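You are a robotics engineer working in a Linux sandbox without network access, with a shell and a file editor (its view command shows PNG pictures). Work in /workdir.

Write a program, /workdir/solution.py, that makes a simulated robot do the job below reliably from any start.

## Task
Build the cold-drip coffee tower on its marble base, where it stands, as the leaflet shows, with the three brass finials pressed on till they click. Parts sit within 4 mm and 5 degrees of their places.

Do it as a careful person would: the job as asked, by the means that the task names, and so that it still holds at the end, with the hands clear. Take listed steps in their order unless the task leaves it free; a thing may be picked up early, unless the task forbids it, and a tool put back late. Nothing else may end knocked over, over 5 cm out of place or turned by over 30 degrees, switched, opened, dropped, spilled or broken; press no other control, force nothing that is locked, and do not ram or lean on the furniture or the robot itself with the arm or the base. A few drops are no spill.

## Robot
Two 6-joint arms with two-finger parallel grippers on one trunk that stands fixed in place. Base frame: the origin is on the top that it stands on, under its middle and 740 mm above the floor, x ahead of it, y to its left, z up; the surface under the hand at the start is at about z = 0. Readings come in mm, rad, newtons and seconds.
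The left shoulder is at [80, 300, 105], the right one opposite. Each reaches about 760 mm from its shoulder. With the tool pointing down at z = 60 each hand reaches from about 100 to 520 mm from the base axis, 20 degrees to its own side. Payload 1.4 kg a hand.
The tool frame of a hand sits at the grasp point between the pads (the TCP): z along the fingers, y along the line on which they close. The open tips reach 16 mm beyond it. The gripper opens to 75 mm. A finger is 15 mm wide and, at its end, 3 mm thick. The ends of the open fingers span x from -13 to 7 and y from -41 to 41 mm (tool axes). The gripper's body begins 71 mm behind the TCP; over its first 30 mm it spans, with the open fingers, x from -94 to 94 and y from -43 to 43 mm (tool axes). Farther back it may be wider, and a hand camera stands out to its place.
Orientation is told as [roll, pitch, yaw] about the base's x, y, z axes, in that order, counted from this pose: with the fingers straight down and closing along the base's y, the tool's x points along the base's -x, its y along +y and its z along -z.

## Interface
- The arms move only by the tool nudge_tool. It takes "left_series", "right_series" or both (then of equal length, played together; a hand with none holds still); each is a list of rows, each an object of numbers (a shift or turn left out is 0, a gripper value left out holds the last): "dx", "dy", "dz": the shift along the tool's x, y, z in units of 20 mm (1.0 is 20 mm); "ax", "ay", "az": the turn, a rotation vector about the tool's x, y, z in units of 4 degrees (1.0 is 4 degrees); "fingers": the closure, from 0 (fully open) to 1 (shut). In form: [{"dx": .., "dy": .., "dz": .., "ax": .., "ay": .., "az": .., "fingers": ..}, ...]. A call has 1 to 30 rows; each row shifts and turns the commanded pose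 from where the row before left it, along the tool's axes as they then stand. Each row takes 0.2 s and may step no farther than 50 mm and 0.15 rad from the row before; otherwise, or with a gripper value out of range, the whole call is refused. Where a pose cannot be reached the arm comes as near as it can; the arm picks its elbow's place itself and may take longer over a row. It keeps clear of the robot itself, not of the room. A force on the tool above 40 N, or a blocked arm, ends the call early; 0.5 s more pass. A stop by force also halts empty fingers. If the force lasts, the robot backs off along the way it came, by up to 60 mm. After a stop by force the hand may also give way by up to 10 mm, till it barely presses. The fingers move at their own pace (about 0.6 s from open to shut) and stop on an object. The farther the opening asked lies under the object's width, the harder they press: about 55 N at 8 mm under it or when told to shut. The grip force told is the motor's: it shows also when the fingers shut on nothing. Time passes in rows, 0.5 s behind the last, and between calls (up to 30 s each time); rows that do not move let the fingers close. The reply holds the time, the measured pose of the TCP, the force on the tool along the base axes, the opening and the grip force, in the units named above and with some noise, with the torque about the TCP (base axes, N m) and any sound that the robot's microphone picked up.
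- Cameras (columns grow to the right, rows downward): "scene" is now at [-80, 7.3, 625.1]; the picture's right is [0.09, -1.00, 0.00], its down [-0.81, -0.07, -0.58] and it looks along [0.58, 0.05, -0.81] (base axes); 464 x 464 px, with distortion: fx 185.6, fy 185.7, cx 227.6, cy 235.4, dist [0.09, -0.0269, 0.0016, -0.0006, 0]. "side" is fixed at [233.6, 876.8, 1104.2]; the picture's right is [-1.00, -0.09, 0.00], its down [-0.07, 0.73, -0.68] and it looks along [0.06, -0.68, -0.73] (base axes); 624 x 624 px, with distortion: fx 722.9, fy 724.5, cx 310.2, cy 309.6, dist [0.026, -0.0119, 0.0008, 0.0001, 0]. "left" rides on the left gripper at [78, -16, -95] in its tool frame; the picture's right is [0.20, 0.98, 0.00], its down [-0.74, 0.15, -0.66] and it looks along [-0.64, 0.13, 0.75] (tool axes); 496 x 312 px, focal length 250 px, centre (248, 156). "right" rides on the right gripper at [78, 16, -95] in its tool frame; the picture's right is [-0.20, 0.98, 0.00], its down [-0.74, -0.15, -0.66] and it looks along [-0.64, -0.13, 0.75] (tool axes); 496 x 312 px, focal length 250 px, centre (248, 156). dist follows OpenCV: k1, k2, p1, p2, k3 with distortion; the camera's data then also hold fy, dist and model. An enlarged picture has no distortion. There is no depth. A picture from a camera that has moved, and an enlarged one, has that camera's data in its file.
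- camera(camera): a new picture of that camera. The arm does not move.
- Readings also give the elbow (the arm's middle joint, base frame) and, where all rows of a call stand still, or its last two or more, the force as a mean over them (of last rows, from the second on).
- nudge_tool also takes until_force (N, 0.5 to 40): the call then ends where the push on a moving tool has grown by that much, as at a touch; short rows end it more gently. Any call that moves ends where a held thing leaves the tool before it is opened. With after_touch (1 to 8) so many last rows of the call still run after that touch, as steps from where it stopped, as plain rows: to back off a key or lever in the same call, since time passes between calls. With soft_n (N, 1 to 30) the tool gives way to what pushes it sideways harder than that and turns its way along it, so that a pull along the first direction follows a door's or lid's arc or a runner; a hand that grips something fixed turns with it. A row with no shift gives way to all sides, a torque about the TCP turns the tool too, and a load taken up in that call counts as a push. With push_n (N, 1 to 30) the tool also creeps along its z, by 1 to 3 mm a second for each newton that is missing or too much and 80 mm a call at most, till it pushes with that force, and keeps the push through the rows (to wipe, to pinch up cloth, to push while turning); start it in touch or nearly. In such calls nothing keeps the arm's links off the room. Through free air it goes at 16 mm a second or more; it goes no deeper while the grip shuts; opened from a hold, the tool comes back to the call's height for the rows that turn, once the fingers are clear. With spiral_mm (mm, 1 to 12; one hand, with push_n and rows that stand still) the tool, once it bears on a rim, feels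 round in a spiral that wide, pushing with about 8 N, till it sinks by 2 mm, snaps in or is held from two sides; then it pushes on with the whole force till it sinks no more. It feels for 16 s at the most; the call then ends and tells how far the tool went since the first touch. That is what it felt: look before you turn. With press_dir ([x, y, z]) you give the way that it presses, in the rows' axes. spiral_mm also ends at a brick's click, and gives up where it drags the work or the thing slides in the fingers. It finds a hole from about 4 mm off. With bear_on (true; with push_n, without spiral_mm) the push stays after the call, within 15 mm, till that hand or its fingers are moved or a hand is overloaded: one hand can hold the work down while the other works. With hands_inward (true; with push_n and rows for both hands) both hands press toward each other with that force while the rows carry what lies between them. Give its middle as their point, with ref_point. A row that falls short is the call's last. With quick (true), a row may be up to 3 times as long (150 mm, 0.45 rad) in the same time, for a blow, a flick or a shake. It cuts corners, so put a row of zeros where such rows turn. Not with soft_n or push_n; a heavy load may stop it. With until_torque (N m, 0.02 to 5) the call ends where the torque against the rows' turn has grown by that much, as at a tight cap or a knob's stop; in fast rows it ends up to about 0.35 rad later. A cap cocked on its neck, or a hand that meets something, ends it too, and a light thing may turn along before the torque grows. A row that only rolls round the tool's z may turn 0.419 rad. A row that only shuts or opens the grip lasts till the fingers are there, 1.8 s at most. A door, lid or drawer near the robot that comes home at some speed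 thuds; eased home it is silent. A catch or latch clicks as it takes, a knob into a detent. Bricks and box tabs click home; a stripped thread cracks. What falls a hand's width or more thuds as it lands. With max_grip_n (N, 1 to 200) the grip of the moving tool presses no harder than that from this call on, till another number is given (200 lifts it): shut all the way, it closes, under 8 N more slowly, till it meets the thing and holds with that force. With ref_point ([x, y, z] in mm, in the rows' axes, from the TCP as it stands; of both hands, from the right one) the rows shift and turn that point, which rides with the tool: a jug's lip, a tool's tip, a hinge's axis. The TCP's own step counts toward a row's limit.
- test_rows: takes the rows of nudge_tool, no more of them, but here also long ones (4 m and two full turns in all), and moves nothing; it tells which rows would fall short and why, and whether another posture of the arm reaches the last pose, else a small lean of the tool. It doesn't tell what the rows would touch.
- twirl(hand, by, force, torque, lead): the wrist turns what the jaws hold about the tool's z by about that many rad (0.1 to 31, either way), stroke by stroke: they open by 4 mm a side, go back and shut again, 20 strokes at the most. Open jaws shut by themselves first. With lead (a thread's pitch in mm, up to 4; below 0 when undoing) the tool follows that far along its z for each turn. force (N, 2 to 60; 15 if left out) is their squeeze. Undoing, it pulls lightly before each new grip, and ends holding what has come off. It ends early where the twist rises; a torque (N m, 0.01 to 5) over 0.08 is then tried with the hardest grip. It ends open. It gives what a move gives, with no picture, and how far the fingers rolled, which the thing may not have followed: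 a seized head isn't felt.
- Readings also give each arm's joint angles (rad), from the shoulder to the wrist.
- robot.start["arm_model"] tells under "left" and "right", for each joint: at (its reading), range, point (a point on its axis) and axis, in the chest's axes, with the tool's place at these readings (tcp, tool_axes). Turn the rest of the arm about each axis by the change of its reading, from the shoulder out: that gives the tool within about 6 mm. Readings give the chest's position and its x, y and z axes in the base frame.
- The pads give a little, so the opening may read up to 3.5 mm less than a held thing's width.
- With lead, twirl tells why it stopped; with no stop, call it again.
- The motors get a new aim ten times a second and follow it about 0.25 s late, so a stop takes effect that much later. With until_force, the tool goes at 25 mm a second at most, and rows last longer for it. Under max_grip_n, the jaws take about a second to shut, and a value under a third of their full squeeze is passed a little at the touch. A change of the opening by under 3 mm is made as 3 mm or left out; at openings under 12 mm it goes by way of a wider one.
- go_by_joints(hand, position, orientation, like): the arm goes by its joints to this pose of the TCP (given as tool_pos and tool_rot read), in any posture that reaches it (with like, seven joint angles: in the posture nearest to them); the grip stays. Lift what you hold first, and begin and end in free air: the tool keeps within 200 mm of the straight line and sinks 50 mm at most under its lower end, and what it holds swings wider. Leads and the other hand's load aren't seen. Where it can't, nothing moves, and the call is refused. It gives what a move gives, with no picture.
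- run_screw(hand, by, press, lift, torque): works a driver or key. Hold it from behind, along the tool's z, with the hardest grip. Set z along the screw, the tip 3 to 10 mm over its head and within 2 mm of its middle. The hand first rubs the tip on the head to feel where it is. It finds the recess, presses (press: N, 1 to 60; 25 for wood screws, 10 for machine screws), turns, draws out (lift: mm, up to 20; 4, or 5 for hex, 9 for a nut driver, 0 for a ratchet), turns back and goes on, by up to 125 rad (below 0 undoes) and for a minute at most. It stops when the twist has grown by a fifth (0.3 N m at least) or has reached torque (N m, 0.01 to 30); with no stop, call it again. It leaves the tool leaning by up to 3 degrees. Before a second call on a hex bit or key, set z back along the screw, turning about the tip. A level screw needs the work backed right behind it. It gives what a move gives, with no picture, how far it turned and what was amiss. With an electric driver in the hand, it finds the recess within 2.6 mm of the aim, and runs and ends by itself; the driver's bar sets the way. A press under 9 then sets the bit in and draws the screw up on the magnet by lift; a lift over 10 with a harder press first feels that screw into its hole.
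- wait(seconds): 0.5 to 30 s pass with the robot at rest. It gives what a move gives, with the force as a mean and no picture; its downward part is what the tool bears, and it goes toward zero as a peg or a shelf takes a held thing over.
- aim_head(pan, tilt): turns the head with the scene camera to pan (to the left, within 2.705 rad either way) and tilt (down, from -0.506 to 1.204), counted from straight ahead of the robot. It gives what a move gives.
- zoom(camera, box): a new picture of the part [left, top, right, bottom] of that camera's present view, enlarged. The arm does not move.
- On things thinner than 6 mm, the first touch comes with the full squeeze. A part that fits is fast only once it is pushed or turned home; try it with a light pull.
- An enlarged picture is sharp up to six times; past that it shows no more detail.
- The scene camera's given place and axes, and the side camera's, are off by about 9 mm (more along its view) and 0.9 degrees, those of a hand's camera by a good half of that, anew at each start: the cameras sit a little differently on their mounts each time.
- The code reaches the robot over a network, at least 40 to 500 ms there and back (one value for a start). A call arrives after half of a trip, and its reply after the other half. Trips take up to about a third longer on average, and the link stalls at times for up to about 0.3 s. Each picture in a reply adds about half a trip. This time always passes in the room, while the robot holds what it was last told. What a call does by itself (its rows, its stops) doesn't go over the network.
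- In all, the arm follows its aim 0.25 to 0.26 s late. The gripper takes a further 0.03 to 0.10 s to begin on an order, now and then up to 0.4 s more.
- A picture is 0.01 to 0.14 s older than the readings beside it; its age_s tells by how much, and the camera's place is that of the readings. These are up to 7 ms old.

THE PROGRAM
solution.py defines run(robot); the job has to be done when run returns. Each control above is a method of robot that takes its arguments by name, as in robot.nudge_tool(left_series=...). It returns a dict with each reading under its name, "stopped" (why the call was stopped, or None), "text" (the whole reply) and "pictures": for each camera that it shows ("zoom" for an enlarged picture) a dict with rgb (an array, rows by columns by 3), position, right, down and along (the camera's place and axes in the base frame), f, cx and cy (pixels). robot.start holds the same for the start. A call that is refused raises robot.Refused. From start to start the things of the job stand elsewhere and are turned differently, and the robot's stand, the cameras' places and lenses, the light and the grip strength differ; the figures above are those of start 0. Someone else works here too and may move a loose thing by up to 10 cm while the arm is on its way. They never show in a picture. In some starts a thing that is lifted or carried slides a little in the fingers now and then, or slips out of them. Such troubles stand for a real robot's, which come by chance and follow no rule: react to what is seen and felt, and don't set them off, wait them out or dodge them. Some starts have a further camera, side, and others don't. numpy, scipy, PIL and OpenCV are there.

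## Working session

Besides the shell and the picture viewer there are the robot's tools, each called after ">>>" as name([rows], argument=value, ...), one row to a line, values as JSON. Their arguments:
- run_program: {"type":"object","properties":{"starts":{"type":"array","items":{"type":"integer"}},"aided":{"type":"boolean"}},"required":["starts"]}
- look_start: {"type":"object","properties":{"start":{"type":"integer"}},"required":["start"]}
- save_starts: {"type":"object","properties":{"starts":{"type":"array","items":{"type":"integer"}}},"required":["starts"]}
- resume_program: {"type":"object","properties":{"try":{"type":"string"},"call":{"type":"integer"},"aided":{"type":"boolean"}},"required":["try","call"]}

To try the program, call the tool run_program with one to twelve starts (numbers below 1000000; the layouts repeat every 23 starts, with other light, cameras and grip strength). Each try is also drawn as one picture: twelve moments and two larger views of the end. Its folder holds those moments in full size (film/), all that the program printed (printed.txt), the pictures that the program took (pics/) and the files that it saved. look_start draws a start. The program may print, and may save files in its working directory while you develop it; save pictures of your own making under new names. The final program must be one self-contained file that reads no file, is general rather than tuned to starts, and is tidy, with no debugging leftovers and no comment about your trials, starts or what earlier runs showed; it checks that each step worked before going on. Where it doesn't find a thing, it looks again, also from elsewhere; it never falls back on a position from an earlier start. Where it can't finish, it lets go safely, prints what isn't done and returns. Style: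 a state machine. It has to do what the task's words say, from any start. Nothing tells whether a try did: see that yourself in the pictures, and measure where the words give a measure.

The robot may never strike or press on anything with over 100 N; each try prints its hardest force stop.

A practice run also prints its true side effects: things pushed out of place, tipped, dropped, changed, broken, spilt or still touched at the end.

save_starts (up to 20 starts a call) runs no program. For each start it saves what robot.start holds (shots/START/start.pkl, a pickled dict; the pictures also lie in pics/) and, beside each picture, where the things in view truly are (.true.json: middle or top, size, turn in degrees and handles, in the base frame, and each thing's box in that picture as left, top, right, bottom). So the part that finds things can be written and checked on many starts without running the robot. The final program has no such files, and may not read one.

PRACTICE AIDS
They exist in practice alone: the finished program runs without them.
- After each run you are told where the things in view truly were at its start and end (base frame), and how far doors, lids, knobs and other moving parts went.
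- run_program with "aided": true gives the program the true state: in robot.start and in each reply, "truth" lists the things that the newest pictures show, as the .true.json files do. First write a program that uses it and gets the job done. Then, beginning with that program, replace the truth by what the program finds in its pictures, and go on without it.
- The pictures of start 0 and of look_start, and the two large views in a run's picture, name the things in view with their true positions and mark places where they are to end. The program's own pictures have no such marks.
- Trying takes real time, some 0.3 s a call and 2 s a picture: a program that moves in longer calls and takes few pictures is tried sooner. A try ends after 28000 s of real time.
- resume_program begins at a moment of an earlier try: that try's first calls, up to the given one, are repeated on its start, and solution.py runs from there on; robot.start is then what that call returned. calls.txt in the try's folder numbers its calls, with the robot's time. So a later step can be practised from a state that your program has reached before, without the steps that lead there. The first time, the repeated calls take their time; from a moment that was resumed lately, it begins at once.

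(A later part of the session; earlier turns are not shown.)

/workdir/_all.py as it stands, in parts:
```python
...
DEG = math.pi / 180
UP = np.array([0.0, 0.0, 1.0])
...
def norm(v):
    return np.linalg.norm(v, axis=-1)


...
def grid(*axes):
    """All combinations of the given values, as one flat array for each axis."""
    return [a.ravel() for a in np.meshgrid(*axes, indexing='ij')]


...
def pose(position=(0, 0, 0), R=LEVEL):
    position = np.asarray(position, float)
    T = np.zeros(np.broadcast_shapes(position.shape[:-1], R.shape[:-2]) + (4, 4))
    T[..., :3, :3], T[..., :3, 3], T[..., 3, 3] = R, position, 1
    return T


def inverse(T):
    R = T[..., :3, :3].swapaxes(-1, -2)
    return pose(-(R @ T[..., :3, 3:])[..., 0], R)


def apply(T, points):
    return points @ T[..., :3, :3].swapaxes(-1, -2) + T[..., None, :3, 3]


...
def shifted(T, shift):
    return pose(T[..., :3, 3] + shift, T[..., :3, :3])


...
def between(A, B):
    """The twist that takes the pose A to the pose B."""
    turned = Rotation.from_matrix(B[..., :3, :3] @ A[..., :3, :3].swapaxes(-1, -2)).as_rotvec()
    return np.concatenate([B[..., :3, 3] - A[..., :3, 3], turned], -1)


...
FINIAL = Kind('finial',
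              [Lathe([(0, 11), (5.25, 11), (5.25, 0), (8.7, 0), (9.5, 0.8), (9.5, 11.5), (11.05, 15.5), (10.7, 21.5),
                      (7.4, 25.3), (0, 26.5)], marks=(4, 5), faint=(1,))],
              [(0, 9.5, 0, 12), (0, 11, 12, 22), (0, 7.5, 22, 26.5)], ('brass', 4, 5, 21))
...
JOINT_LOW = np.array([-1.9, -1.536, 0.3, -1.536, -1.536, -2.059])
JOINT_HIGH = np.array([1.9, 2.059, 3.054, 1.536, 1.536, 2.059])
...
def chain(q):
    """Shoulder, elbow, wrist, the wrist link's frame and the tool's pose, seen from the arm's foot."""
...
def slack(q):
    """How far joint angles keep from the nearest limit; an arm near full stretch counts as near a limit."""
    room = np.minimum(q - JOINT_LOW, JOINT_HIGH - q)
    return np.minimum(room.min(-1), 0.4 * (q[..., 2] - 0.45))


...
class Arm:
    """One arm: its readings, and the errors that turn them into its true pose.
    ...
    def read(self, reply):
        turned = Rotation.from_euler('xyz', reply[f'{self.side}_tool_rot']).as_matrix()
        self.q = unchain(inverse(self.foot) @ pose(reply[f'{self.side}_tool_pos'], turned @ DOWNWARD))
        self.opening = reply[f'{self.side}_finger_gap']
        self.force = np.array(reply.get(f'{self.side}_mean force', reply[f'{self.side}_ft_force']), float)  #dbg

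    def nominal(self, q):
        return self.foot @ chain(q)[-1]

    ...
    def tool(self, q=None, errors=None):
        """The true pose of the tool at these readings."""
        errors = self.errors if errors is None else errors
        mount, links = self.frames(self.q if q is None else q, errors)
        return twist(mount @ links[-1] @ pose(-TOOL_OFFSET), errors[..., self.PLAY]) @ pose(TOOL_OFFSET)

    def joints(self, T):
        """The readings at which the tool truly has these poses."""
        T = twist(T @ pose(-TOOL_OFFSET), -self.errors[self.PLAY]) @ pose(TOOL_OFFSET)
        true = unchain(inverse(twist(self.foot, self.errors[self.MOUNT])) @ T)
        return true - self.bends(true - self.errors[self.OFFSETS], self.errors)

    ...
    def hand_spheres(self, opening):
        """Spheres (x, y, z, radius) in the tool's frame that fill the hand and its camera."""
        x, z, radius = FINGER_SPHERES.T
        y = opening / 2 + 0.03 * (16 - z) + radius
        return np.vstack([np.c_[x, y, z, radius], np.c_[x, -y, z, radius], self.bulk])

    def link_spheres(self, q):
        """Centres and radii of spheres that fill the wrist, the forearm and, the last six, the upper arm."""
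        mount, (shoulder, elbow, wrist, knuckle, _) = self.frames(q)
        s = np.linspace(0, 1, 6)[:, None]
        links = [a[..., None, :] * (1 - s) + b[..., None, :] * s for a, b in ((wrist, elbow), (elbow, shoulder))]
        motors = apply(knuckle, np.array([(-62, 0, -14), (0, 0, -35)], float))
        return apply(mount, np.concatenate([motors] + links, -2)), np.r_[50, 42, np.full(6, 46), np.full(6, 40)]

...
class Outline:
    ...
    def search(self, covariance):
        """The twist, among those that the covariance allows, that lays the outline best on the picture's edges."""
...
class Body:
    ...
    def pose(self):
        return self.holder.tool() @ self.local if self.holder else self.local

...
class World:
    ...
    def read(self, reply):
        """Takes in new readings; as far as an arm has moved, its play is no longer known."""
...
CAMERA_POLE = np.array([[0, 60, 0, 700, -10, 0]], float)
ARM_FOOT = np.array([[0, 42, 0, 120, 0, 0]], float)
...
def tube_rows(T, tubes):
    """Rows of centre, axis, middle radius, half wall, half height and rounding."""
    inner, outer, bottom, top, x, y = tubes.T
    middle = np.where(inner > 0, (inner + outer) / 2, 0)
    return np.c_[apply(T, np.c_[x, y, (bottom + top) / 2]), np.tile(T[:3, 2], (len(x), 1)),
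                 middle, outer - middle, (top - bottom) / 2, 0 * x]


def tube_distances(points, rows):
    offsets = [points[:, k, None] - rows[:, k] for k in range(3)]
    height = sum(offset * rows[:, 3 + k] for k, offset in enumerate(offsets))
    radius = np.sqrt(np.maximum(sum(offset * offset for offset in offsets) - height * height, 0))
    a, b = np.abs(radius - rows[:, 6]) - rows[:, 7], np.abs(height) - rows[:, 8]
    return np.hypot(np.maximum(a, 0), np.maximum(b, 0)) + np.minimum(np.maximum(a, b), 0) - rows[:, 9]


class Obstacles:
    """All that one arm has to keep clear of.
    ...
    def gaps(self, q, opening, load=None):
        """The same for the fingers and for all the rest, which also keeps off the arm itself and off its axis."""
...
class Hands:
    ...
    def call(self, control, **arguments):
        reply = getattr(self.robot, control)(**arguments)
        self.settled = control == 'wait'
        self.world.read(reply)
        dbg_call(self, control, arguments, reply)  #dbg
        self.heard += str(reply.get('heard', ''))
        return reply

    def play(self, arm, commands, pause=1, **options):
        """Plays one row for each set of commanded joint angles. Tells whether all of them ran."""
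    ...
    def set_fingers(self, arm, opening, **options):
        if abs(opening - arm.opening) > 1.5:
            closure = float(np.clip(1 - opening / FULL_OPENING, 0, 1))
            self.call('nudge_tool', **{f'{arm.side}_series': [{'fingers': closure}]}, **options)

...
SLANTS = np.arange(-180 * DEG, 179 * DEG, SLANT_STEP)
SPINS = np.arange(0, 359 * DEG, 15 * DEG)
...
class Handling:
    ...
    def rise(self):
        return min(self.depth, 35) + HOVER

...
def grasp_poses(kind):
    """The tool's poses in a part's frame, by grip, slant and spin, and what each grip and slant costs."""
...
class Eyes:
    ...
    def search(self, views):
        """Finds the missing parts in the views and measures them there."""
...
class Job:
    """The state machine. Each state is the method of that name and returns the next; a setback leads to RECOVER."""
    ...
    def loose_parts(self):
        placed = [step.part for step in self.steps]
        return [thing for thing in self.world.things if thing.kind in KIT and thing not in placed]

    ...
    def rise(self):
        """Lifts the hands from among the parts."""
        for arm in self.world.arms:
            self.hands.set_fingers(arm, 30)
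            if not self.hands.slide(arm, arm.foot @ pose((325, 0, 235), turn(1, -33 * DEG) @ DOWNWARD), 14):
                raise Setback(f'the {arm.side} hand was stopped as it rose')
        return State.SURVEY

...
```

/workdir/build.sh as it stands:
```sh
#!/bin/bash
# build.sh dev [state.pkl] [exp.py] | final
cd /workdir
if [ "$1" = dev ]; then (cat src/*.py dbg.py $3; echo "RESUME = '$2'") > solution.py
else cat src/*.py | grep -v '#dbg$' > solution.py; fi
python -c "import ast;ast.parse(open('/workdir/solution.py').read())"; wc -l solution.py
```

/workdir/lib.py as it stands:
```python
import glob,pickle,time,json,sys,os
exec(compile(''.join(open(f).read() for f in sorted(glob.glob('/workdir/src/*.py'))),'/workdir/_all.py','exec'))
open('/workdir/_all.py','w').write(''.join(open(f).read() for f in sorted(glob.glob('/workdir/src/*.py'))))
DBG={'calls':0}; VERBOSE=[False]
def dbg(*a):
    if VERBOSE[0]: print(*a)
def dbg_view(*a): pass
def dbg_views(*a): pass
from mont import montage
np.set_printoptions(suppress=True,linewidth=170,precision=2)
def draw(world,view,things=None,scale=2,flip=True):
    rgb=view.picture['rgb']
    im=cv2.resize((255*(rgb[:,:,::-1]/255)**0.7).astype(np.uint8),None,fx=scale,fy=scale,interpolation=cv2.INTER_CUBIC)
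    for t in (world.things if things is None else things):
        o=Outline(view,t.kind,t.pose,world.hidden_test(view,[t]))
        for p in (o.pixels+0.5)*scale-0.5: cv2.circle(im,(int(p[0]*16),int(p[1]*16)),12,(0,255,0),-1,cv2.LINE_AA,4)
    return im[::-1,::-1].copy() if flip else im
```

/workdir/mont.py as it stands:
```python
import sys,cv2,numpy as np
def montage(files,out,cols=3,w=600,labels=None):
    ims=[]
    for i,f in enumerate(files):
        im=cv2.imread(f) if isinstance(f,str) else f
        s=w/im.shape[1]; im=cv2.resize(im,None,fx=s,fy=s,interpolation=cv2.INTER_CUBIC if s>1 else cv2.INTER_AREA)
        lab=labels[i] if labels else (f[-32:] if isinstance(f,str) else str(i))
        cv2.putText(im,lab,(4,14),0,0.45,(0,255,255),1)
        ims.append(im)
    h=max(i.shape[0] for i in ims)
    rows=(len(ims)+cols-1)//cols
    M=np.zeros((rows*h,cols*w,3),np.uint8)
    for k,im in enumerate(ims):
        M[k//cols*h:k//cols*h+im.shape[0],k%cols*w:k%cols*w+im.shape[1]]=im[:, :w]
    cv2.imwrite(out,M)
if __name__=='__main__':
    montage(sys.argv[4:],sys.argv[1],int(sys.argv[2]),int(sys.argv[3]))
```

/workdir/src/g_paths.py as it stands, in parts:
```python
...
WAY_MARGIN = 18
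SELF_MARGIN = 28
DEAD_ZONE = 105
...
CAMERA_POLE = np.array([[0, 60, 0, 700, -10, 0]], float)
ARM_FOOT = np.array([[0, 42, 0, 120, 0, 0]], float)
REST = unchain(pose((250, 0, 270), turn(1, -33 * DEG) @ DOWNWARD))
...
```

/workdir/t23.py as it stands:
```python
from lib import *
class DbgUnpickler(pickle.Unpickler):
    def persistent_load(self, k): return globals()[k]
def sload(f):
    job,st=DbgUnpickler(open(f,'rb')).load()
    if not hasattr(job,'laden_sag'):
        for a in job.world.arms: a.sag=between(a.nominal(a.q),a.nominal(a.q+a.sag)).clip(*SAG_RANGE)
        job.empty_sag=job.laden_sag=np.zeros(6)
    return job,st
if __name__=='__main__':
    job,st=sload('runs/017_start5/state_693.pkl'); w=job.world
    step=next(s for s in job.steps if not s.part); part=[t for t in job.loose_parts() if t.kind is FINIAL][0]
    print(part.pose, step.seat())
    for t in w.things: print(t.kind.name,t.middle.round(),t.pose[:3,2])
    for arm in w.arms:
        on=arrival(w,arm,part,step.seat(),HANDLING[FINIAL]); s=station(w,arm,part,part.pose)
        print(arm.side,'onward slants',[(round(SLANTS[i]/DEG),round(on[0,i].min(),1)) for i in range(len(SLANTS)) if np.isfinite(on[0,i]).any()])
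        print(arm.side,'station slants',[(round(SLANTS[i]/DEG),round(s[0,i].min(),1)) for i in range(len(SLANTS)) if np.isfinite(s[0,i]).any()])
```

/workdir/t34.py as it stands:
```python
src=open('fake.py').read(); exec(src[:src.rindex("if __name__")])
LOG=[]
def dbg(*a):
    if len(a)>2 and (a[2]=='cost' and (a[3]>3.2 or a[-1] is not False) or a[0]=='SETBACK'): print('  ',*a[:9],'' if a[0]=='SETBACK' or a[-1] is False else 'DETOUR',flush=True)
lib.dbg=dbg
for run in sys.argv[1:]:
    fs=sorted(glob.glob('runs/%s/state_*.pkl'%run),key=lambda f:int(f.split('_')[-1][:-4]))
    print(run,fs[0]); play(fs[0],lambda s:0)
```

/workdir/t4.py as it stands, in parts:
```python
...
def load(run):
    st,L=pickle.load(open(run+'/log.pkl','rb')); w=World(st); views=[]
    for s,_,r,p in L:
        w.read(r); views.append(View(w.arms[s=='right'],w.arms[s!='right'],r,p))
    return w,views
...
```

```bash
cd /workdir && sed -i "s/(a\[2\]=='cost'/(str(a[2])=='cost'/" t34.py && (python t34.py 018_start{23,24,26,27,29,30} > /tmp/a.txt 2>&1 & python t34.py 018_start{31,36,38,41,43,44} > /tmp/b.txt 2>&1; wait); cat /tmp/a.txt /tmp/b.txt | cut -c1-150
```

```text
018_start23 runs/018_start23/state_56.pkl
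   lid right cost 3.4 slant 35 from [ 637. -223.   13.] [-0.02  0.02  1.  ] DETOUR
The tower is built.
calls 653 time 1411 cpu 67
018_start24 runs/018_start24/state_78.pkl
Traceback (most recent call last):
  File "/workdir/t34.py", line 8, in <module>
    print(run,fs[0]); play(fs[0],lambda s:0)
                      ~~~~^^^^^^^^^^^^^^^^^^
  File "<string>", line 37, in play
  File "/workdir/_all.py", line 1935, in run
    state = getattr(self, state.name.lower())()
  File "/workdir/_all.py", line 2010, in survey
    self.eyes.survey()
    ~~~~~~~~~~~~~~~~^^
  File "/workdir/_all.py", line 1753, in survey
    views += [self.hands.picture(arm) for x, y in SURVEY_SPOTS
              ~~~~~~~~~~~~~~~~~~^^^^^
  File "/workdir/_all.py", line 1464, in picture
    picture = self.robot.camera(camera=arm.side)['pictures'][arm.side]
              ^^^^^^^^^^^^^^^^^
AttributeError: 'Fake' object has no attribute 'camera'
018_start31 runs/018_start31/state_56.pkl
finial 3: no grasp serves
   SETBACK finial 3 no grasp serves 
finial 3: no grasp serves
   SETBACK finial 3 no grasp serves 
finial 3: no grasp serves
   SETBACK finial 3 no grasp serves 
finial 3: no grasp serves
   SETBACK finial 3 no grasp serves 
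finial 3: no grasp serves
   SETBACK finial 3 no grasp serves 
finial 3: no grasp serves
   SETBACK finial 3 no grasp serves 
finial 3: no grasp serves
   SETBACK finial 3 no grasp serves 
finial 3: no grasp serves
   SETBACK finial 3 no grasp serves 
finial 3: no grasp serves
   SETBACK finial 3 no grasp serves 
finial 3: no grasp serves
   SETBACK finial 3 no grasp serves 
Not done: finial 3, water tank, lid
calls 531 time 1162 cpu 219
018_start36 runs/018_start36/state_56.pkl
long post 3: the left arm has no free way
   SETBACK long post 3 the left arm has no free way 
   finial 3 right cost 3.5 slant 105 from [213. 232.  12.] [-0.48  0.87  0.14] 
   lid right cost 3.2 slant 35 from [ 624. -203.   14.] [-0.03  0.02  1.  ] DETOUR
The tower is built.
calls 653 time 1406 cpu 287
018_start38 runs/018_start38/state_56.pkl
   finial 3 left cost 6.2 slant 145 from [266. 167.  14.] [-0.01 -0.01 -1.  ] DETOUR
   lid right cost 5.3 slant 50 from [ 550. -196.   22.] [-0.03  0.02  1.  ] 
The tower is built.
calls 650 time 1394 cpu 339
018_start41 runs/018_start41/state_77.pkl
Traceback (most recent call last):
  File "/workdir/t34.py", line 8, in <module>
    print(run,fs[0]); play(fs[0],lambda s:0)
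                      ~~~~^^^^^^^^^^^^^^^^^^
  File "<string>", line 37, in play
  File "/workdir/_all.py", line 1935, in run
    state = getattr(self, state.name.lower())()
  File "/workdir/_all.py", line 2010, in survey
    self.eyes.survey()
    ~~~~~~~~~~~~~~~~^^
  File "/workdir/_all.py", line 1753, in survey
    views += [self.hands.picture(arm) for x, y in SURVEY_SPOTS
              ~~~~~~~~~~~~~~~~~~^^^^^
  File "/workdir/_all.py", line 1464, in picture
    picture = self.robot.camera(camera=arm.side)['pictures'][arm.side]
              ^^^^^^^^^^^^^^^^^
AttributeError: 'Fake' object has no attribute 'camera'
```

```bash
cd /workdir && grep -h "^finial" runs/018_start31/log.txt | cut -c1-120; for s in 23 24 26 27 29 30 36 38 41 43 44; do echo $s $(grep -h "^finial" runs/018_start$s/log.txt | sed 's/.*finial \(.\) \(.\).*cost \([0-9.]*\) slant \([-0-9]*\) from \(\[[^]]*\]\).*/\2 \3 s\4 \5/' | tr -s ' ' | tr '\n' ';'); done; ls runs | tr '\n' ' '
```

```text
finial 1 left cost 2.2 slant 75 from [183.  92.  13.] [ 0.68 -0.73  0.09] rest False
finial 2 right cost 2.1 slant 85 from [250.  74.  12.] [0.96 0.25 0.11] rest False
finial 3 right cost 2.1 slant 60 from [ 228. -204.   13.] [-0.82  0.57  0.11] rest False
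23 l 2.3 s80 [240. 239. 13.];l 2.3 s60 [245. 114. 11.];l 2.8 s90 [ 241. -165. 12.];
24 r 2.4 s75 [ 255. -146. 13.];r 2.1 s85 [233. 83. 12.];l 2.5 s75 [259. -67. 12.];
26 l 2.5 s80 [216. -44. 13.];r 2.2 s85 [234. 72. 12.];r 2.4 s100 [228. 135. 12.];
27 r 2.6 s90 [186. 119. 12.];l 2.3 s90 [ 204. -100. 13.];l 4.5 s-60 [208. 274. 13.];
29 r 2.1 s75 [204. -98. 13.];l 1.6 s45 [297. 53. 21.];l 2.2 s75 [245. 22. 12.];
30 l 2.4 s85 [219. -77. 13.];r 2.3 s90 [228. 1. 12.];r 3.2 s85 [214. 184. 12.];
36 l 2.3 s80 [223. -58. 13.];l 2.7 s75 [232. -85. 12.];l 2.7 s55 [214. 231. 14.];r 2.8 s85 [232. 172. 12.];
38 l 2.1 s75 [230. 279. 12.];r 2.4 s75 [234. 3. 11.];l 2.1 s75 [204. 188. 13.];l 2.8 s80 [333. 145. 18.];l 6.1 s145 [266. 166. 14.];l 1.9 s80 [227. 6. 11.];
41 r 2.1 s85 [178. 48. 13.];l 2.1 s60 [184. 207. 12.];r 2.5 s100 [189. 167. 12.];
43 l 2.2 s75 [193. 82. 13.];l 1.9 s70 [210. 146. 12.];r 2.1 s60 [ 222. -176. 13.];
44 l 2.2 s60 [196. 225. 14.];l 2.2 s65 [238. 123. 20.];r 2.3 s90 [238. 123. 20.];l 2.1 s55 [196. 227. 13.];r 2.6 s85 [191. 41. 12.];r 2.1 s85 [177. -5. 11.];r 2.2 s80 [177. -5. 12.];
002_start1 004_start2 005_start2 006_start2 007_start12 007_start2 007_start5 008_start2 009_start4 010_start4 011_start0 011_start1 011_start13 011_start15 011_start18 011_start20 011_start21 011_start3 011_start32 011_start5 011_start6 011_start7 012_start1 012_start13 013_start12 013_start2 013_start5 014_start2 014_start5 015_start1 015_start13 015_start2 016_start2 017_start2 017_start5 018_start23 018_start24 018_start26 018_start27 018_start29 018_start30 018_start31 018_start36 018_start38 018_start41 018_start43 018_start44 
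```

```bash
cd /workdir && cat > exp1.py <<'E'
def run(robot):
    job=Job(robot); job.rise(); w=job.world; out=[]
    rng=np.random.default_rng(1)
    for arm in w.arms:
        job.hands.set_fingers(arm, 35)
        job.hands.call('wait',seconds=0.5)
        n=0
        while n<220:
            q=rng.uniform(JOINT_LOW+0.05,JOINT_HIGH-0.05); q[0]=rng.uniform(-1.3,1.3)
            T=chain(q)[-1]; r=norm(T[:2,3])
            if not(60<r<290 and 5<T[2,3]<300 and T[2,2]<0.2 and norm(chain(q)[3][:2,3])>70 and chain(q)[3][:2,3]@[np.cos(q[0]),np.sin(q[0])]>0): continue
            sp=arm.hand_spheres(35); pts=apply(T,sp[:,:3])
            if (pts[:,2]-sp[:,3]).min()<-5: continue
            c,rad=arm.link_spheres(q); P=apply(arm.tool(q),sp[:,:3])
            g=min((norm(P[:,None]-c[-6:]).min(1)-40-sp[:,3]).min(),(tube_distances(P,tube_rows(arm.foot,ARM_FOOT))[:,0]-sp[:,3]).min())
            if g>35: continue
            n+=1
            way=arm.command+(q-arm.command)*(1-np.linspace(1,0,31)**1.6)[:,None]
            poses=arm.nominal(way)
            steps = between(pose(), inverse(poses[:-1]) @ poses[1:]) / np.repeat([20, 4 * DEG], 3)
            rows = [dict(zip(('dx', 'dy', 'dz', 'ax', 'ay', 'az'), map(float, step))) for step in steps]
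            try: text=robot.test_rows(**{arm.side+'_series':rows})['text']
            except robot.Refused as e: text='REFUSED '+str(e)
            out.append((arm.side,way,text))
    pickle.dump(out,open('probe.pkl','wb'))
    print(out[0][2][:600]); print(out[1][2][:600])
E
./build.sh dev "" exp1.py
```

```text
2375 solution.py
```

>>> run_program(starts=[2])

```text
start 2: the program ran to its end; ended at 127 s after 448 calls; force stops 0; side effects: none; picture: runs/019_start2/film.png
truly, at the start (base frame, mm): long post middle [308.0, 142.0, 79.0], turned -90.0 degrees; short post middle [308.0, -142.0, 71.0], turned -90.0 degrees; long post middle [362.0, 142.0, 79.0], turned -90.0 degrees; short post middle [362.0, -142.0, 71.0], turned -90.0 degrees; long post middle [416.0, 142.0, 79.0], turned -90.0 degrees; short post middle [416.0, -142.0, 71.0], turned -90.0 degrees; round shelf middle [360.0, 272.0, 25.0], turned -90.0 degrees; round shelf middle [360.0, -272.0, 25.0], turned -90.0 degrees; carafe middle [508.0, 160.0, 54.0], turned -90.0 degrees; brew cup middle [508.0, 255.0, 59.0], turned -90.0 degrees; water tank middle [508.0, -160.0, 68.0], turned -90.0 degrees; filter disc middle [501.0, 368.0, 32.0], turned -177.0 degrees; drip screen middle [508.0, -338.0, 19.0], turned -90.0 degrees; tank lid middle [546.0, -244.0, 25.0], turned 28.0 degrees; brass finial middle [206.0, 136.0, 11.0], turned -160.0 degrees; brass finial middle [231.0, 50.0, 11.0], turned -172.0 degrees
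truly, at the end (base frame, mm): long post middle [308.0, 142.0, 79.0], turned -90.0 degrees; short post middle [308.0, -142.0, 71.0], turned -90.0 degrees; long post middle [362.0, 142.0, 79.0], turned -90.0 degrees; short post middle [362.0, -142.0, 71.0], turned -90.0 degrees; long post middle [416.0, 142.0, 79.0], turned -90.0 degrees; short post middle [416.0, -142.0, 71.0], turned -90.0 degrees; round shelf middle [360.0, 272.0, 25.0], turned -90.0 degrees; round shelf middle [360.0, -272.0, 25.0], turned -90.0 degrees; carafe middle [508.0, 160.0, 54.0], turned -90.0 degrees; brew cup middle [508.0, 255.0, 59.0], turned -90.0 degrees; water tank middle [508.0, -160.0, 68.0], turned -90.0 degrees; filter disc middle [501.0, 368.0, 32.0], turned -177.0 degrees; drip screen middle [508.0, -338.0, 19.0], turned -90.0 degrees; tank lid middle [546.0, -244.0, 25.0], turned 28.0 degrees; brass finial middle [206.0, 136.0, 11.0], turned -160.0 degrees; brass finial middle [231.0, 50.0, 11.0], turned -172.0 degrees
left hand would fall short: row 13, 14, 15, 16, 17, 18, 19, 20, 21, 22, 23, 24, 25, 26, 27, 28, 29 (row 13: the arm would meet the robot's body; short by 15.0 mm and 0.07 rad; no clear posture reaches the last pose from here)
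every row is in reach
```

```bash
cd /workdir && cat > t35.py <<'E'
from lib import *
import re,collections
D=pickle.load(open('runs/019_start2/probe.pkl','rb'))
print(collections.Counter(re.sub(r'[\d.]+','N',re.sub(r'row [\d, ]+\(','(',t))[:110] for _,_,t in D).most_common(8))
arms={s:Arm(s) for s in('left','right')}
for a in arms.values(): a.errors[:]=0
free=[];hit=[]
for side,way,t in D:
    m=re.search(r'\(row (\d+): ([^;]*);',t)
    if not m: free+=[(side,q) for q in way[10:]]; continue
    k=int(m.group(1))
    free+=[(side,q) for q in way[max(k-6,1):k]]
    if 'body' in m.group(2): hit.append((side,way[k],way[k-1]))
def feats(side,q):
    a=arms[side]; sp=a.hand_spheres(35); P=apply(a.tool(q),sp[:,:3]); c,r=a.link_spheres(q)
    up=norm(P[:,None]-c[-6:])-40-sp[:,3,None]; ft=tube_distances(P,tube_rows(a.foot,ARM_FOOT))[:,0]-sp[:,3]
    pole=tube_distances(np.vstack([P,c[:8]]),tube_rows(pose(),CAMERA_POLE))[:,0]-np.r_[sp[:,3],r[:8]]
    i,j=np.unravel_index(up.argmin(),up.shape)
    return up.min(),i,j,ft.min(),ft.argmin(),pole.min(),norm(chain(q)[3][:2,3]),q[2],q[3]
if __name__=='__main__':
    H=np.array([feats(s,q) for s,q,_ in hit]); F=np.array([feats(s,q) for s,q in free])
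    print(len(H),len(F))
    g=np.minimum(H[:,0],H[:,3]); gf=np.minimum(F[:,0],F[:,3])
    print('hit gap pct',np.percentile(g,[0,10,25,50,75,90,95,100])); print('free gap pct',np.percentile(gf,[0,1,5,10,25]))
    print(H[np.argsort(-g)][:40].round(1))
E
python t35.py
```

```text
[('every row is in reach', 200), ("left hand would fall short: (row N: the arm would meet the robot's body; short by N mm and N rad; no clear pos", 123), ("right hand would fall short: (row N: the arm would meet the robot's body; short by N mm and N rad; no clear po", 115), ("left hand would fall short: (row N: the arm would meet the robot's body; short by N mm and N rad; another post", 2)]
240 5640
hit gap pct [-16.27  -6.54  -2.47   1.18   7.6   21.82  29.85  50.7 ]
free gap pct [-19.67  -1.1    5.82  10.88  22.97]
[[ 50.7  46.    5.   54.3  46.  296.6 165.7   2.5   1.3]
 [ 49.2  42.    5.   63.8  39.   85.2 204.7   2.4   1.1]
 [ 44.7  74.    5.   58.1  74.  -18.1 204.9   2.6   0.3]
 [ 60.3  49.    5.   44.6  22.  329.8 189.6   2.4   1.3]
 [ 40.1  49.    5.   53.2  22.   27.2 195.8   2.4   1.4]
 [ 39.1  74.    4.   57.3  74.   52.7 232.    2.3   1.3]
 [ 38.8  62.    4.   38.2  46.   85.7 143.2   2.6   1.4]
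 [ 37.5  13.    5.   43.2   0.  119.2 219.7   2.3   1.3]
 [ 37.1  74.    5.   48.1  74.  125.8 209.4   2.3   1.4]
 [ 35.7  74.    3.   61.9   0.   89.6 237.    2.2   1.4]
 [ 43.4  16.    5.   33.7   1.  297.6 225.4   2.3   1.3]
 [ 33.5  42.    5.   50.8  42.   64.8 172.6   2.4   1.2]
 [ 29.7  74.    3.   46.2  65.   69.2 158.8   2.6   1.3]
 [ 28.4  74.    5.   42.2  74.  147.7 208.5   2.4   1.3]
 [ 28.2  19.    5.   43.   19.  200.9 173.1   2.5   1.3]
 [ 27.3  74.    5.   37.8  74.   23.2 134.1   2.6   0.8]
 [ 26.6  20.    5.   36.   20.  118.  174.1   2.5   1.2]
 [ 26.5  54.    5.   41.2  44.  141.1 139.9   2.6   1.1]
 [ 26.2  17.    5.   38.8   1.  196.  184.7   2.4   1.4]
 [ 23.7  74.    5.   30.2  74.  131.2 161.7   2.7   0.4]
 [ 23.1  65.    5.   32.2  65.  156.5 119.5   2.7   1. ]
 [ 24.   17.    5.   23.   15.  154.9 195.2   2.4   1.3]
 [ 22.8  74.    5.   24.6  74.  140.9 144.6   2.8   0.2]
 [ 22.2  74.    5.   34.8  74.   22.6 156.3   2.5   1.3]
 [ 38.6  42.    5.   21.8  35.  119.8 198.1   2.4   1.2]
 [ 21.   67.    5.   35.4  67.   91.4 109.    2.8   0.9]
 [ 20.6  74.    5.   26.1  74.  277.1 215.9   2.3   1.4]
 [ 22.3  74.    5.   20.6  74.  278.8 218.    2.3   1.4]
 [ 20.4  46.    5.   25.3  46.  217.1 129.7   2.7   1.1]
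 [ 20.1  43.    5.   34.8  42.  174.7 156.8   2.5   1.2]
 [ 20.1  74.    5.   33.9  74.  198.4 183.6   2.4   1.3]
 [ 18.4  39.    5.   34.6  39.  200.1 177.2   2.4   1.4]
 [ 16.8  19.    5.   24.   19.  163.1 141.3   2.6   1.3]
 [ 16.3  74.    5.   18.2  74.  151.7 145.9   2.9   0.3]
 [ 18.8  74.    5.   16.3  74.  263.4 206.2   2.4   1.2]
 [ 15.8  74.    3.   29.   65.   77.4 148.5   2.6   1.3]
 [ 15.8  61.    5.   30.2  20.   78.  125.2   2.6   1.1]
 [ 15.7  67.    5.   30.2  67.  126.1 105.    2.8   0.9]
 [ 15.6  67.    5.   28.5  67.  109.7  86.6   2.8   0.9]
 [ 15.1  74.    4.   33.5  74.   98.5 203.8   2.3   1.2]]
```

```bash
cd /workdir && cat > t36.py <<'E'
exec(open('t35.py').read().split("if __name__")[0])
G=np.transpose(grid(np.arange(-110,111,11),np.arange(-48,49,16),np.arange(-190,31,11))).astype(float)
def dists(S):
    q=np.array([s[1] for s in S]); sg=np.array([arms[s[0]].sign for s in S])
    sh,el,wr,kn,T=chain(q)
    out=[]
    for i in range(len(q)):
        P=apply(T[i],G*[1,sg[i],1])
        def seg(a,b):
            t=np.clip((P-a)@(b-a)/((b-a)@(b-a)),0,1); return norm(P-a-t[:,None]*(b-a))
        out.append(np.float32([seg(np.zeros(3),60*UP),seg(np.zeros(3),105*UP),seg(sh[i],el[i]),seg(el[i],wr[i]),seg(sh[i],sh[i]+1e-3)]))
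    return np.array(out).reshape(len(q),-1)
H=dists(hit)
lo=np.full(H.shape[1],1e9)
for i in range(0,len(free),500): lo=np.minimum(lo,dists(free[i:i+500]).min(0))
cov=H<lo; left=np.ones(len(H),bool)
for _ in range(12):
    k=cov[left].sum(0).argmax(); print(['foot60','foot105','upper','fore','shoulder'][k//len(G)],G[k%len(G)],'r %.0f'%lo[k],'covers',cov[left,k].sum(),'of',left.sum()); left&=~cov[:,k]
for s,q,_ in [hit[i] for i in np.flatnonzero(left)][:25]: print(s,q,np.round(feats(s,q)))
E
python t36.py
```

```text
[('every row is in reach', 200), ("left hand would fall short: (row N: the arm would meet the robot's body; short by N mm and N rad; no clear pos", 123), ("right hand would fall short: (row N: the arm would meet the robot's body; short by N mm and N rad; no clear po", 115), ("left hand would fall short: (row N: the arm would meet the robot's body; short by N mm and N rad; another post", 2)]
shoulder [110. -16. -80.] r 34 covers 16 of 240
upper [ 88. -32. -80.] r 35 covers 13 of 224
upper [ 88.   0. -80.] r 35 covers 9 of 211
foot105 [  99.    0. -124.] r 49 covers 8 of 202
upper [-66. -16. -69.] r 76 covers 8 of 194
shoulder [-11.  32. -69.] r 63 covers 8 of 186
shoulder [ 110.  -16. -113.] r 39 covers 8 of 178
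upper [  88.    0. -113.] r 37 covers 7 of 170
foot105 [  0. -32. -47.] r 76 covers 6 of 163
shoulder [  88.  -48. -113.] r 37 covers 6 of 157
foot60 [-110.   16.  -25.] r 60 covers 5 of 151
shoulder [  66.  -16. -124.] r 61 covers 5 of 146
left [ 0.46 -0.79  2.56  1.14  0.15  0.9 ] [  1.  42.   5.  18.  42. 134. 101.   3.   1.]
left [ 1.1   0.52  2.73  1.21  0.96 -0.81] [ 16.  66.   5. -10.  49. 244. 114.   3.   1.]
left [-0.16  0.23  2.32  1.34 -1.   -0.24] [ -5.  74.   4.  42.  74. 218. 215.   2.   1.]
left [-0.21 -0.42  2.5   1.33  0.54 -1.59] [  6.  22.   5.  24.  22. 133. 137.   2.   1.]
left [ 0.3   0.03  2.72  1.1  -1.14  1.69] [ 20.  46.   5.  25.  46. 217. 130.   3.   1.]
left [-0.46  0.13  2.6   1.35  0.95 -0.13] [ 16.  74.   3.  29.  65.  77. 149.   3.   1.]
left [ 0.75 -0.34  2.3   1.32  0.66  0.41] [ -8.  74.   4.  49.  74. 149. 171.   2.   1.]
left [ 0.43 -0.68  2.35  1.16  0.95  0.62] [  3.  74.   4.  21.  74. 141. 126.   2.   1.]
left [-0.85 -0.05  2.35  1.21  0.28  0.69] [ 15.  74.   4.  33.  74.  99. 204.   2.   1.]
left [-0.71 -0.5   2.62  1.13  0.44 -1.02] [ 16.  61.   5.  30.  20.  78. 125.   3.   1.]
left [-0.9  -0.55  2.7   0.39 -0.13  0.07] [ 24.  74.   5.  30.  74. 131. 162.   3.   0.]
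left [-0.66  0.11  2.27  1.35  0.2  -0.46] [ 38.  13.   5.  43.   0. 119. 220.   2.   1.]
left [ 0.09 -0.76  2.9   0.91  1.16 -1.2 ] [ -2.  67.   5.  12.  67. 124.  83.   3.   1.]
left [ 0.4  -0.35  2.45  1.01 -0.86 -0.54] [ -3.  74.   5.  15.  74. 167. 174.   2.   1.]
left [ 0.62 -0.95  2.72  0.53  0.32  0.44] [ 11.  74.   5.  24.  74. 101. 113.   3.   1.]
left [ 1.13 -0.1   2.36  1.38 -0.16 -1.68] [ 26.  17.   5.  39.   1. 196. 185.   2.   1.]
left [ 0.82 -0.86  2.61  0.85 -0.73 -0.58] [  3.  74.   5.  19.  74.  71. 110.   3.   1.]
left [-0.41 -0.41  2.39  1.    0.67  0.34] [  4.  74.   5.  17.  74. 148. 175.   2.   1.]
left [ 1.02 -0.41  2.53  1.42 -1.19 -1.54] [ 12.  74.   5.  20.  74. 123. 126.   3.   1.]
left [-0.72 -0.83  2.89  0.92 -0.64  0.95] [ -4.  67.   5.  10.  67. 162.  82.   3.   1.]
left [-0.15 -0.46  2.3   1.28  1.02  0.5 ] [  0.  74.   4.  45.  74. 142. 156.   2.   1.]
left [ 0.27 -0.01  2.32  1.2  -0.89 -0.36] [  1.  74.   4.  20.  74. 210. 211.   2.   1.]
left [-1.02  0.69  2.68  1.34 -1.27  0.34] [ 15.  74.   3.  27.  46. 114. 116.   3.   1.]
left [-0.87 -0.59  2.37  1.12  0.64  0.19] [  0.  74.   4.  37.  74.  76. 143.   2.   1.]
left [ 0.52 -0.24  2.54  1.17 -0.25  1.12] [ 20.  43.   5.  35.  42. 175. 157.   3.   1.]
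```

```bash
cd /workdir && cat > t37.py <<'E'
exec(open('t35.py').read().split("if __name__")[0])
# pairs: first failing row vs the row 2 before it
rows=[]
for side,way,t in D:
    m=re.search(r'\(row (\d+): ([^;]*); short by ([\d.]+) mm and ([\d.]+)',t)
    if m:
        k=int(m.group(1)); f=feats(side,way[k]); g=min(f[0],f[3]); f0=feats(side,way[k-1])
        allrows=[int(x) for x in re.search(r'short: row ([\d, ]+) \(',t).group(1).split(',')]
        if g>22: print(side[0],k,'n',len(allrows),'short',m.group(3),m.group(4),way[k],'gap %.0f prev %.0f next %.0f'%(g,min(f0[0],f0[3]),min(feats(side,way[min(k+1,30)])[0:4:3])),'pole %.0f'%f[5], 'tcp',chain(way[k])[-1][:3,3].round())
E
python t37.py
```

```text
[('every row is in reach', 200), ("left hand would fall short: (row N: the arm would meet the robot's body; short by N mm and N rad; no clear pos", 123), ("right hand would fall short: (row N: the arm would meet the robot's body; short by N mm and N rad; no clear po", 115), ("left hand would fall short: (row N: the arm would meet the robot's body; short by N mm and N rad; another post", 2)]
l 27 n 2 short 3.0 0.0 [-0.9  -0.55  2.7   0.39 -0.13  0.07] gap 24 prev 24 next 23 pole 131 tcp [ 155. -156.   25.]
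l 19 n 10 short 11.0 0.035 [-0.66  0.11  2.27  1.35  0.2  -0.46] gap 38 prev 46 next 30 pole 119 tcp [  45. -101.   59.]
l 27 n 4 short 7.0 0.052 [ 1.13 -0.1   2.36  1.38 -0.16 -1.68] gap 26 prev 30 next 23 pole 196 tcp [60. 89. 40.]
l 16 n 14 short 16.0 0.07 [-0.91  0.23  2.21  1.38  0.37 -0.21] gap 36 prev 38 next 34 pole 90 tcp [  12. -128.   64.]
l 21 n 9 short 5.0 0.017 [ 0.54 -0.08  2.47  1.27 -0.75 -1.34] gap 28 prev 34 next 23 pole 201 tcp [ 35. 116.  39.]
l 22 n 8 short 11.0 0.035 [-1.09 -0.23  2.62  0.26  1.01 -0.12] gap 45 prev 49 next 41 pole -18 tcp [ -31. -249.   63.]
l 23 n 7 short 10.0 0.035 [ 0.45 -0.61  2.84  0.24 -0.87  0.33] gap 23 prev 23 next 22 pole 141 tcp [ 95. 198.  59.]
l 20 n 8 short 8.0 0.087 [ 0.84  0.33  2.53  1.34 -1.19  0.94] gap 51 prev 58 next 45 pole 297 tcp [-39. 207. 108.]
l 19 n 11 short 13.0 0.052 [ 0.92 -0.34  2.62  1.1  -0.54  1.25] gap 26 prev 35 next 18 pole 141 tcp [-38. 152.  54.]
l 18 n 12 short 12.0 0.07 [-0.35  0.11  2.52  1.21  0.47 -1.02] gap 27 prev 35 next 19 pole 118 tcp [  30. -127.   41.]
l 24 n 7 short 5.0 0.035 [-0.97 -0.22  2.43  1.25  0.57  1.57] gap 34 prev 38 next 30 pole 65 tcp [  25. -130.   39.]
l 16 n 15 short 16.0 0.07 [-0.56  0.22  2.34  1.36  0.66  1.38] gap 37 prev 44 next 31 pole 126 tcp [  42. -106.   32.]
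l 23 n 5 short 7.0 0.052 [-0.46  0.51  2.55  1.29  1.01 -0.22] gap 30 prev 30 next 29 pole 69 tcp [  -4. -161.   82.]
l 23 n 7 short 4.0 0.035 [-0.88  0.5   2.4   1.42  0.9  -1.58] gap 40 prev 45 next 36 pole 27 tcp [ -38. -203.   58.]
l 29 n 2 short 3.0 0.017 [-1.14 -0.29  2.45  1.33  1.24  1.59] gap 22 prev 22 next 22 pole 23 tcp [ -78. -173.  112.]
r 15 n 16 short 9.0 0.087 [ 0.79  0.34  2.42  1.33  0.18 -1.3 ] gap 23 prev 36 next 10 pole 155 tcp [95. -7. 24.]
r 22 n 8 short 6.0 0.035 [ 0.48  0.17  2.36  1.27 -0.5  -1.06] gap 28 prev 32 next 25 pole 148 tcp [60. 83. 23.]
r 25 n 5 short 7.0 0.035 [ 1.21 -0.65  2.62  0.82 -1.06 -1.03] gap 27 prev 27 next 28 pole 23 tcp [-66. 187.  91.]
r 15 n 15 short 19.0 0.087 [-0.83  0.33  2.29  1.32  0.01 -1.15] gap 34 prev 48 next 21 pole 298 tcp [ 32. -97.  19.]
r 20 n 10 short 9.0 0.052 [ 1.03  0.2   2.26  1.28 -0.43 -0.92] gap 39 prev 42 next 37 pole 53 tcp [ 28. 120.  29.]
r 21 n 6 short 5.0 0.07 [ 0.29  0.53  2.6   1.37 -1.16  0.42] gap 38 prev 41 next 33 pole 86 tcp [ 37. 178. 102.]
r 28 n 1 short 4.0 0.017 [-0.63 -0.33  2.75  1.03  0.99 -0.57] gap 23 prev 24 next 22 pole 156 tcp [ -39. -160.   83.]
r 22 n 8 short 4.0 0.017 [ 0.98 -0.04  2.37  1.13 -0.25  0.49] gap 49 prev 55 next 43 pole 85 tcp [ 15. 132.  37.]
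r 16 n 15 short 4.0 0.035 [-0.62  0.58  2.43  1.28  0.87 -1.08] gap 45 prev 58 next 34 pole 330 tcp [   1. -187.   47.]
```

```bash
cd /workdir && sed -i 's/^SELF_MARGIN = 28/SELF_MARGIN = 11/; s/^ARM_FOOT = np.array(\[\[0, 42,/ARM_FOOT = np.array([[0, 52,/' src/g_paths.py && python - <<'E'
s=open('/workdir/t34.py').read()
s=s.replace("print(run,fs[0]); play(fs[0],lambda s:0)","f=next(f for f in fs if sload(f)[0].steps); print(run,f); play(f,lambda s:0)")
open('/workdir/t34.py','w').write(s)
E
(python t34.py 018_start{23,24,26,27,29,30} > /tmp/a.txt 2>&1 & python t34.py 018_start{31,36,38,41,43,44} > /tmp/b.txt 2>&1; wait); cat /tmp/a.txt /tmp/b.txt | cut -c1-150
```

```text
018_start23 runs/018_start23/state_56.pkl
   lid right cost 3.4 slant 35 from [ 637. -223.   13.] [-0.02  0.02  1.  ] DETOUR
The tower is built.
calls 654 time 1423 cpu 47
018_start24 runs/018_start24/state_199.pkl
   lid right cost 3.7 slant 45 from [ 645. -366.   13.] [-0.02  0.02  1.  ] 
The tower is built.
calls 631 time 1759 cpu 92
018_start26 runs/018_start26/state_56.pkl
long post 1: the left arm has no free way
   SETBACK long post 1 the left arm has no free way 
short post 2: the right arm has no free way
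   SETBACK short post 2 the right arm has no free way 
   lid right cost 3.7 slant 50 from [ 529. -239.   23.] [-0.02  0.01  1.  ] 
The tower is built.
calls 638 time 1383 cpu 143
018_start27 runs/018_start27/state_107.pkl
   finial 3 left cost 5.3 slant -60 from [209. 274.  12.] [-0.96 -0.24  0.17] 
   lid left cost 3.7 slant 45 from [ 485. -140.   23.] [-0.03  0.    1.  ] 
The tower is built.
calls 635 time 1562 cpu 185
018_start29 runs/018_start29/state_56.pkl
   water tank right cost 4.6 slant 105 from [ 476. -271.   35.] [-0.29 -0.96  0.02] 
The tower is built.
calls 626 time 1351 cpu 225
018_start30 runs/018_start30/state_56.pkl
long post 1: the left arm has no free way
   SETBACK long post 1 the left arm has no free way 
short post 2: the right arm has no free way
   SETBACK short post 2 the right arm has no free way 
finial 3: no grasp serves
   SETBACK finial 3 no grasp serves 
finial 3: no grasp serves
   SETBACK finial 3 no grasp serves 
finial 3: no grasp serves
   SETBACK finial 3 no grasp serves 
finial 3: no grasp serves
   SETBACK finial 3 no grasp serves 
finial 3: no grasp serves
   SETBACK finial 3 no grasp serves 
finial 3: no grasp serves
   SETBACK finial 3 no grasp serves 
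finial 3: no grasp serves
   SETBACK finial 3 no grasp serves 
finial 3: no grasp serves
   SETBACK finial 3 no grasp serves 
finial 3: no grasp serves
   SETBACK finial 3 no grasp serves 
finial 3: no grasp serves
   SETBACK finial 3 no grasp serves 
Not done: finial 3, water tank, lid
calls 511 time 1133 cpu 408
018_start31 runs/018_start31/state_56.pkl
finial 3: no grasp serves
   SETBACK finial 3 no grasp serves 
finial 3: no grasp serves
   SETBACK finial 3 no grasp serves 
finial 3: no grasp serves
   SETBACK finial 3 no grasp serves 
finial 3: no grasp serves
   SETBACK finial 3 no grasp serves 
finial 3: no grasp serves
   SETBACK finial 3 no grasp serves 
finial 3: no grasp serves
   SETBACK finial 3 no grasp serves 
finial 3: no grasp serves
   SETBACK finial 3 no grasp serves 
finial 3: no grasp serves
   SETBACK finial 3 no grasp serves 
finial 3: no grasp serves
   SETBACK finial 3 no grasp serves 
finial 3: no grasp serves
   SETBACK finial 3 no grasp serves 
Not done: finial 3, water tank, lid
calls 531 time 1162 cpu 142
018_start36 runs/018_start36/state_56.pkl
long post 1: the left arm has no free way
   SETBACK long post 1 the left arm has no free way 
long post 3: the left arm has no free way
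   SETBACK long post 3 the left arm has no free way 
   finial 3 right cost 3.5 slant 105 from [213. 232.  12.] [-0.48  0.87  0.14] 
finial 3: the right arm has no free way
   SETBACK finial 3 the right arm has no free way 
finial 3: the right arm has no free way
   SETBACK finial 3 the right arm has no free way 
   lid right cost 3.2 slant 35 from [ 624. -203.   14.] [-0.03  0.02  1.  ] DETOUR
The tower is built.
calls 680 time 1447 cpu 208
018_start38 runs/018_start38/state_56.pkl
long post 1: the left arm has no free way
   SETBACK long post 1 the left arm has no free way 
   finial 3 left cost 6.2 slant 145 from [266. 167.  14.] [-0.01 -0.01 -1.  ] DETOUR
   lid right cost 5.3 slant 50 from [ 550. -196.   22.] [-0.03  0.02  1.  ] 
The tower is built.
calls 666 time 1410 cpu 265
018_start41 runs/018_start41/state_145.pkl
long post 2: the right arm has no free way
   SETBACK long post 2 the right arm has no free way 
long post 2: the right arm has no free way
   SETBACK long post 2 the right arm has no free way 
   lid right cost 3.2 slant 40 from [ 588. -154.   12.] [-0.01  0.03  1.  ] DETOUR
The tower is built.
calls 658 time 1660 cpu 318
018_start43 runs/018_start43/state_56.pkl
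long post 1: the left arm has no free way
   SETBACK long post 1 the left arm has no free way 
The tower is built.
calls 637 time 1359 cpu 356
018_start44 runs/018_start44/state_109.pkl
long post 2: the right arm has no free way
   SETBACK long post 2 the right arm has no free way 
The tower is built.
calls 621 time 1565 cpu 411
```

```bash
cd /workdir && cat > t38.py <<'E'
exec(open('t23.py').read().split("if __name__")[0])
def last(run,name):
    fs=sorted(glob.glob('runs/%s/state_*.pkl'%run),key=lambda f:int(f.split('_')[-1][:-4]))
    for f in fs:
        job,st=sload(f)
        if st=='CHOOSE' and job.steps and next(s for s in job.steps if not s.part).name==name: return job
if __name__=='__main__':
  for run in('018_start31','018_start30'):
    job=last(run,'finial 3'); w=job.world; part=[t for t in job.loose_parts() if t.kind is FINIAL][0]
    print(part.middle,part.pose[:3,2]); g,_=grasp_poses(FINIAL); T=(part.pose@g).reshape(-1,4,4); idx=np.array(np.unravel_index(np.arange(len(T)),g.shape[:3])).T
    for arm in w.arms:
        q=arm.joints(T); room=np.minimum(slack(q),slack(arm.joints(shifted(T,25*UP)))); low=(apply(T,arm.bulk[:,:3])[...,2]-arm.bulk[:,3]).min(1)
        a=np.flatnonzero((room>0.025)&(low>0)); print(arm.side,len(a))
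        if not len(a): continue
        ob=Obstacles(w,arm,{part:part.pose},parked=True,wary=False); f,r=ob.gaps(q[a],35)
        out=norm(chain(q[a])[3][:,:2,3])
        o=np.argsort(-np.minimum(f+3,r))[:8]
        print(np.c_[idx[a,0],SLANTS[idx[a,1]]/DEG,SPINS[idx[a,2]]/DEG,f,r,out,room[a],q[a]][o])
E
python t38.py
```

```text
[ 228.11 -203.65   12.68] [-0.82  0.57  0.11]
left 127
[[  1.   -60.   180.     6.55  24.06 505.21   0.14  -1.29   0.91   0.92   0.97  -0.24  -0.6 ]
 [  1.   -55.   180.     6.25  26.19 493.12   0.22  -1.31   0.82   1.1    0.81  -0.3   -0.6 ]
 [  1.   -50.   180.     5.99  32.48 481.52   0.29  -1.33   0.75   1.25   0.66  -0.36  -0.6 ]
 [  1.   -45.   180.     5.76  26.62 470.5    0.35  -1.35   0.69   1.38   0.52  -0.42  -0.59]
 [  1.   -40.   180.     5.57  20.23 460.12   0.4   -1.37   0.64   1.5    0.37  -0.48  -0.57]
 [  1.   -35.   180.     5.42   7.99 450.43   0.44  -1.39   0.61   1.61   0.23  -0.54  -0.55]
 [  0.   -60.   180.     3.35  26.78 506.34   0.14  -1.29   0.91   0.92   0.96  -0.24  -0.6 ]
 [  0.   -55.   180.     3.18  28.46 494.44   0.22  -1.31   0.82   1.1    0.8   -0.3   -0.6 ]]
right 331
[[   1.    -90.    180.      6.64   60.    227.53    0.48    0.31   -0.05    2.32    0.94   -0.04    0.86]
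 [   1.     90.      0.      6.63   60.    186.78    0.16    0.68   -0.25    2.44    0.99   -0.07   -1.9 ]
 [   1.    -95.    180.      6.59   55.1   236.75    0.45    0.26    0.02    2.29    0.98   -0.1     0.81]
 [   1.    -85.    180.      6.58   60.    218.59    0.51    0.36   -0.11    2.35    0.92    0.03    0.92]
 [   1.     95.      0.      6.58   60.    191.89    0.07    0.61   -0.22    2.41    1.02   -0.15   -1.98]
 [   1.     85.      0.      6.58   60.    182.93    0.24    0.77   -0.27    2.46    0.95    0.01   -1.82]
 [   1.   -100.    180.      6.56   44.48  246.06    0.42    0.22    0.09    2.25    1.01   -0.16    0.76]
 [   1.    -80.    180.      6.54   60.    210.14    0.53    0.42   -0.17    2.38    0.9     0.1     0.98]]
[214.1  184.2   12.26] [-0.96  0.24  0.11]
left 280
[[   1.    -90.    180.      6.71   43.    253.94    0.48   -0.58    0.04    2.21    0.95    0.02   -0.25]
 [   1.    -85.    180.      6.66   48.22  239.76    0.54   -0.6    -0.04    2.28    0.89   -0.01   -0.27]
 [   1.    -80.    180.      6.62   40.32  225.31    0.59   -0.62   -0.13    2.34    0.83   -0.04   -0.29]
 [   1.    -75.    180.      6.59   33.48  210.73    0.64   -0.65   -0.22    2.4     0.78   -0.07   -0.32]
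 [   1.    -95.    180.      6.53   30.21  267.72    0.42   -0.56    0.13    2.15    1.01    0.05   -0.23]
 [   1.    -70.    180.      6.37   27.96  196.18    0.59   -0.69   -0.31    2.47    0.73   -0.11   -0.34]
 [   1.   -100.    180.      6.16   18.49  280.97    0.36   -0.54    0.21    2.09    1.07    0.07   -0.21]
 [   1.    -65.    180.      6.01   24.04  181.79    0.53   -0.72   -0.39    2.53    0.68   -0.16   -0.37]]
right 246
[[  1.   -85.   165.     2.39  41.43 465.83   0.3    1.16   0.72   1.28   0.81  -0.09   1.4 ]
 [  1.    85.   345.     2.39  27.01 462.06   0.31   1.35   0.7    1.31   0.8   -0.04  -1.56]
 [  1.   -80.   165.     2.28  42.77 463.02   0.31   1.19   0.7    1.3    0.8    0.     1.43]
 [  1.    80.   345.     2.28  17.55 464.45   0.31   1.38   0.71   1.29   0.8    0.06  -1.53]
 [  1.   -90.   165.     1.99  43.62 469.46   0.3    1.12   0.74   1.26   0.82  -0.19   1.36]
 [  1.    90.   345.     1.98  36.74 460.57   0.32   1.31   0.69   1.31   0.8   -0.14  -1.6 ]
 [  1.    75.   345.     1.88   8.47 467.68   0.3    1.41   0.74   1.28   0.81   0.15  -1.5 ]
 [  1.   -75.   165.     1.88  42.39 461.12   0.31   1.22   0.69   1.31   0.8    0.1    1.46]]
```

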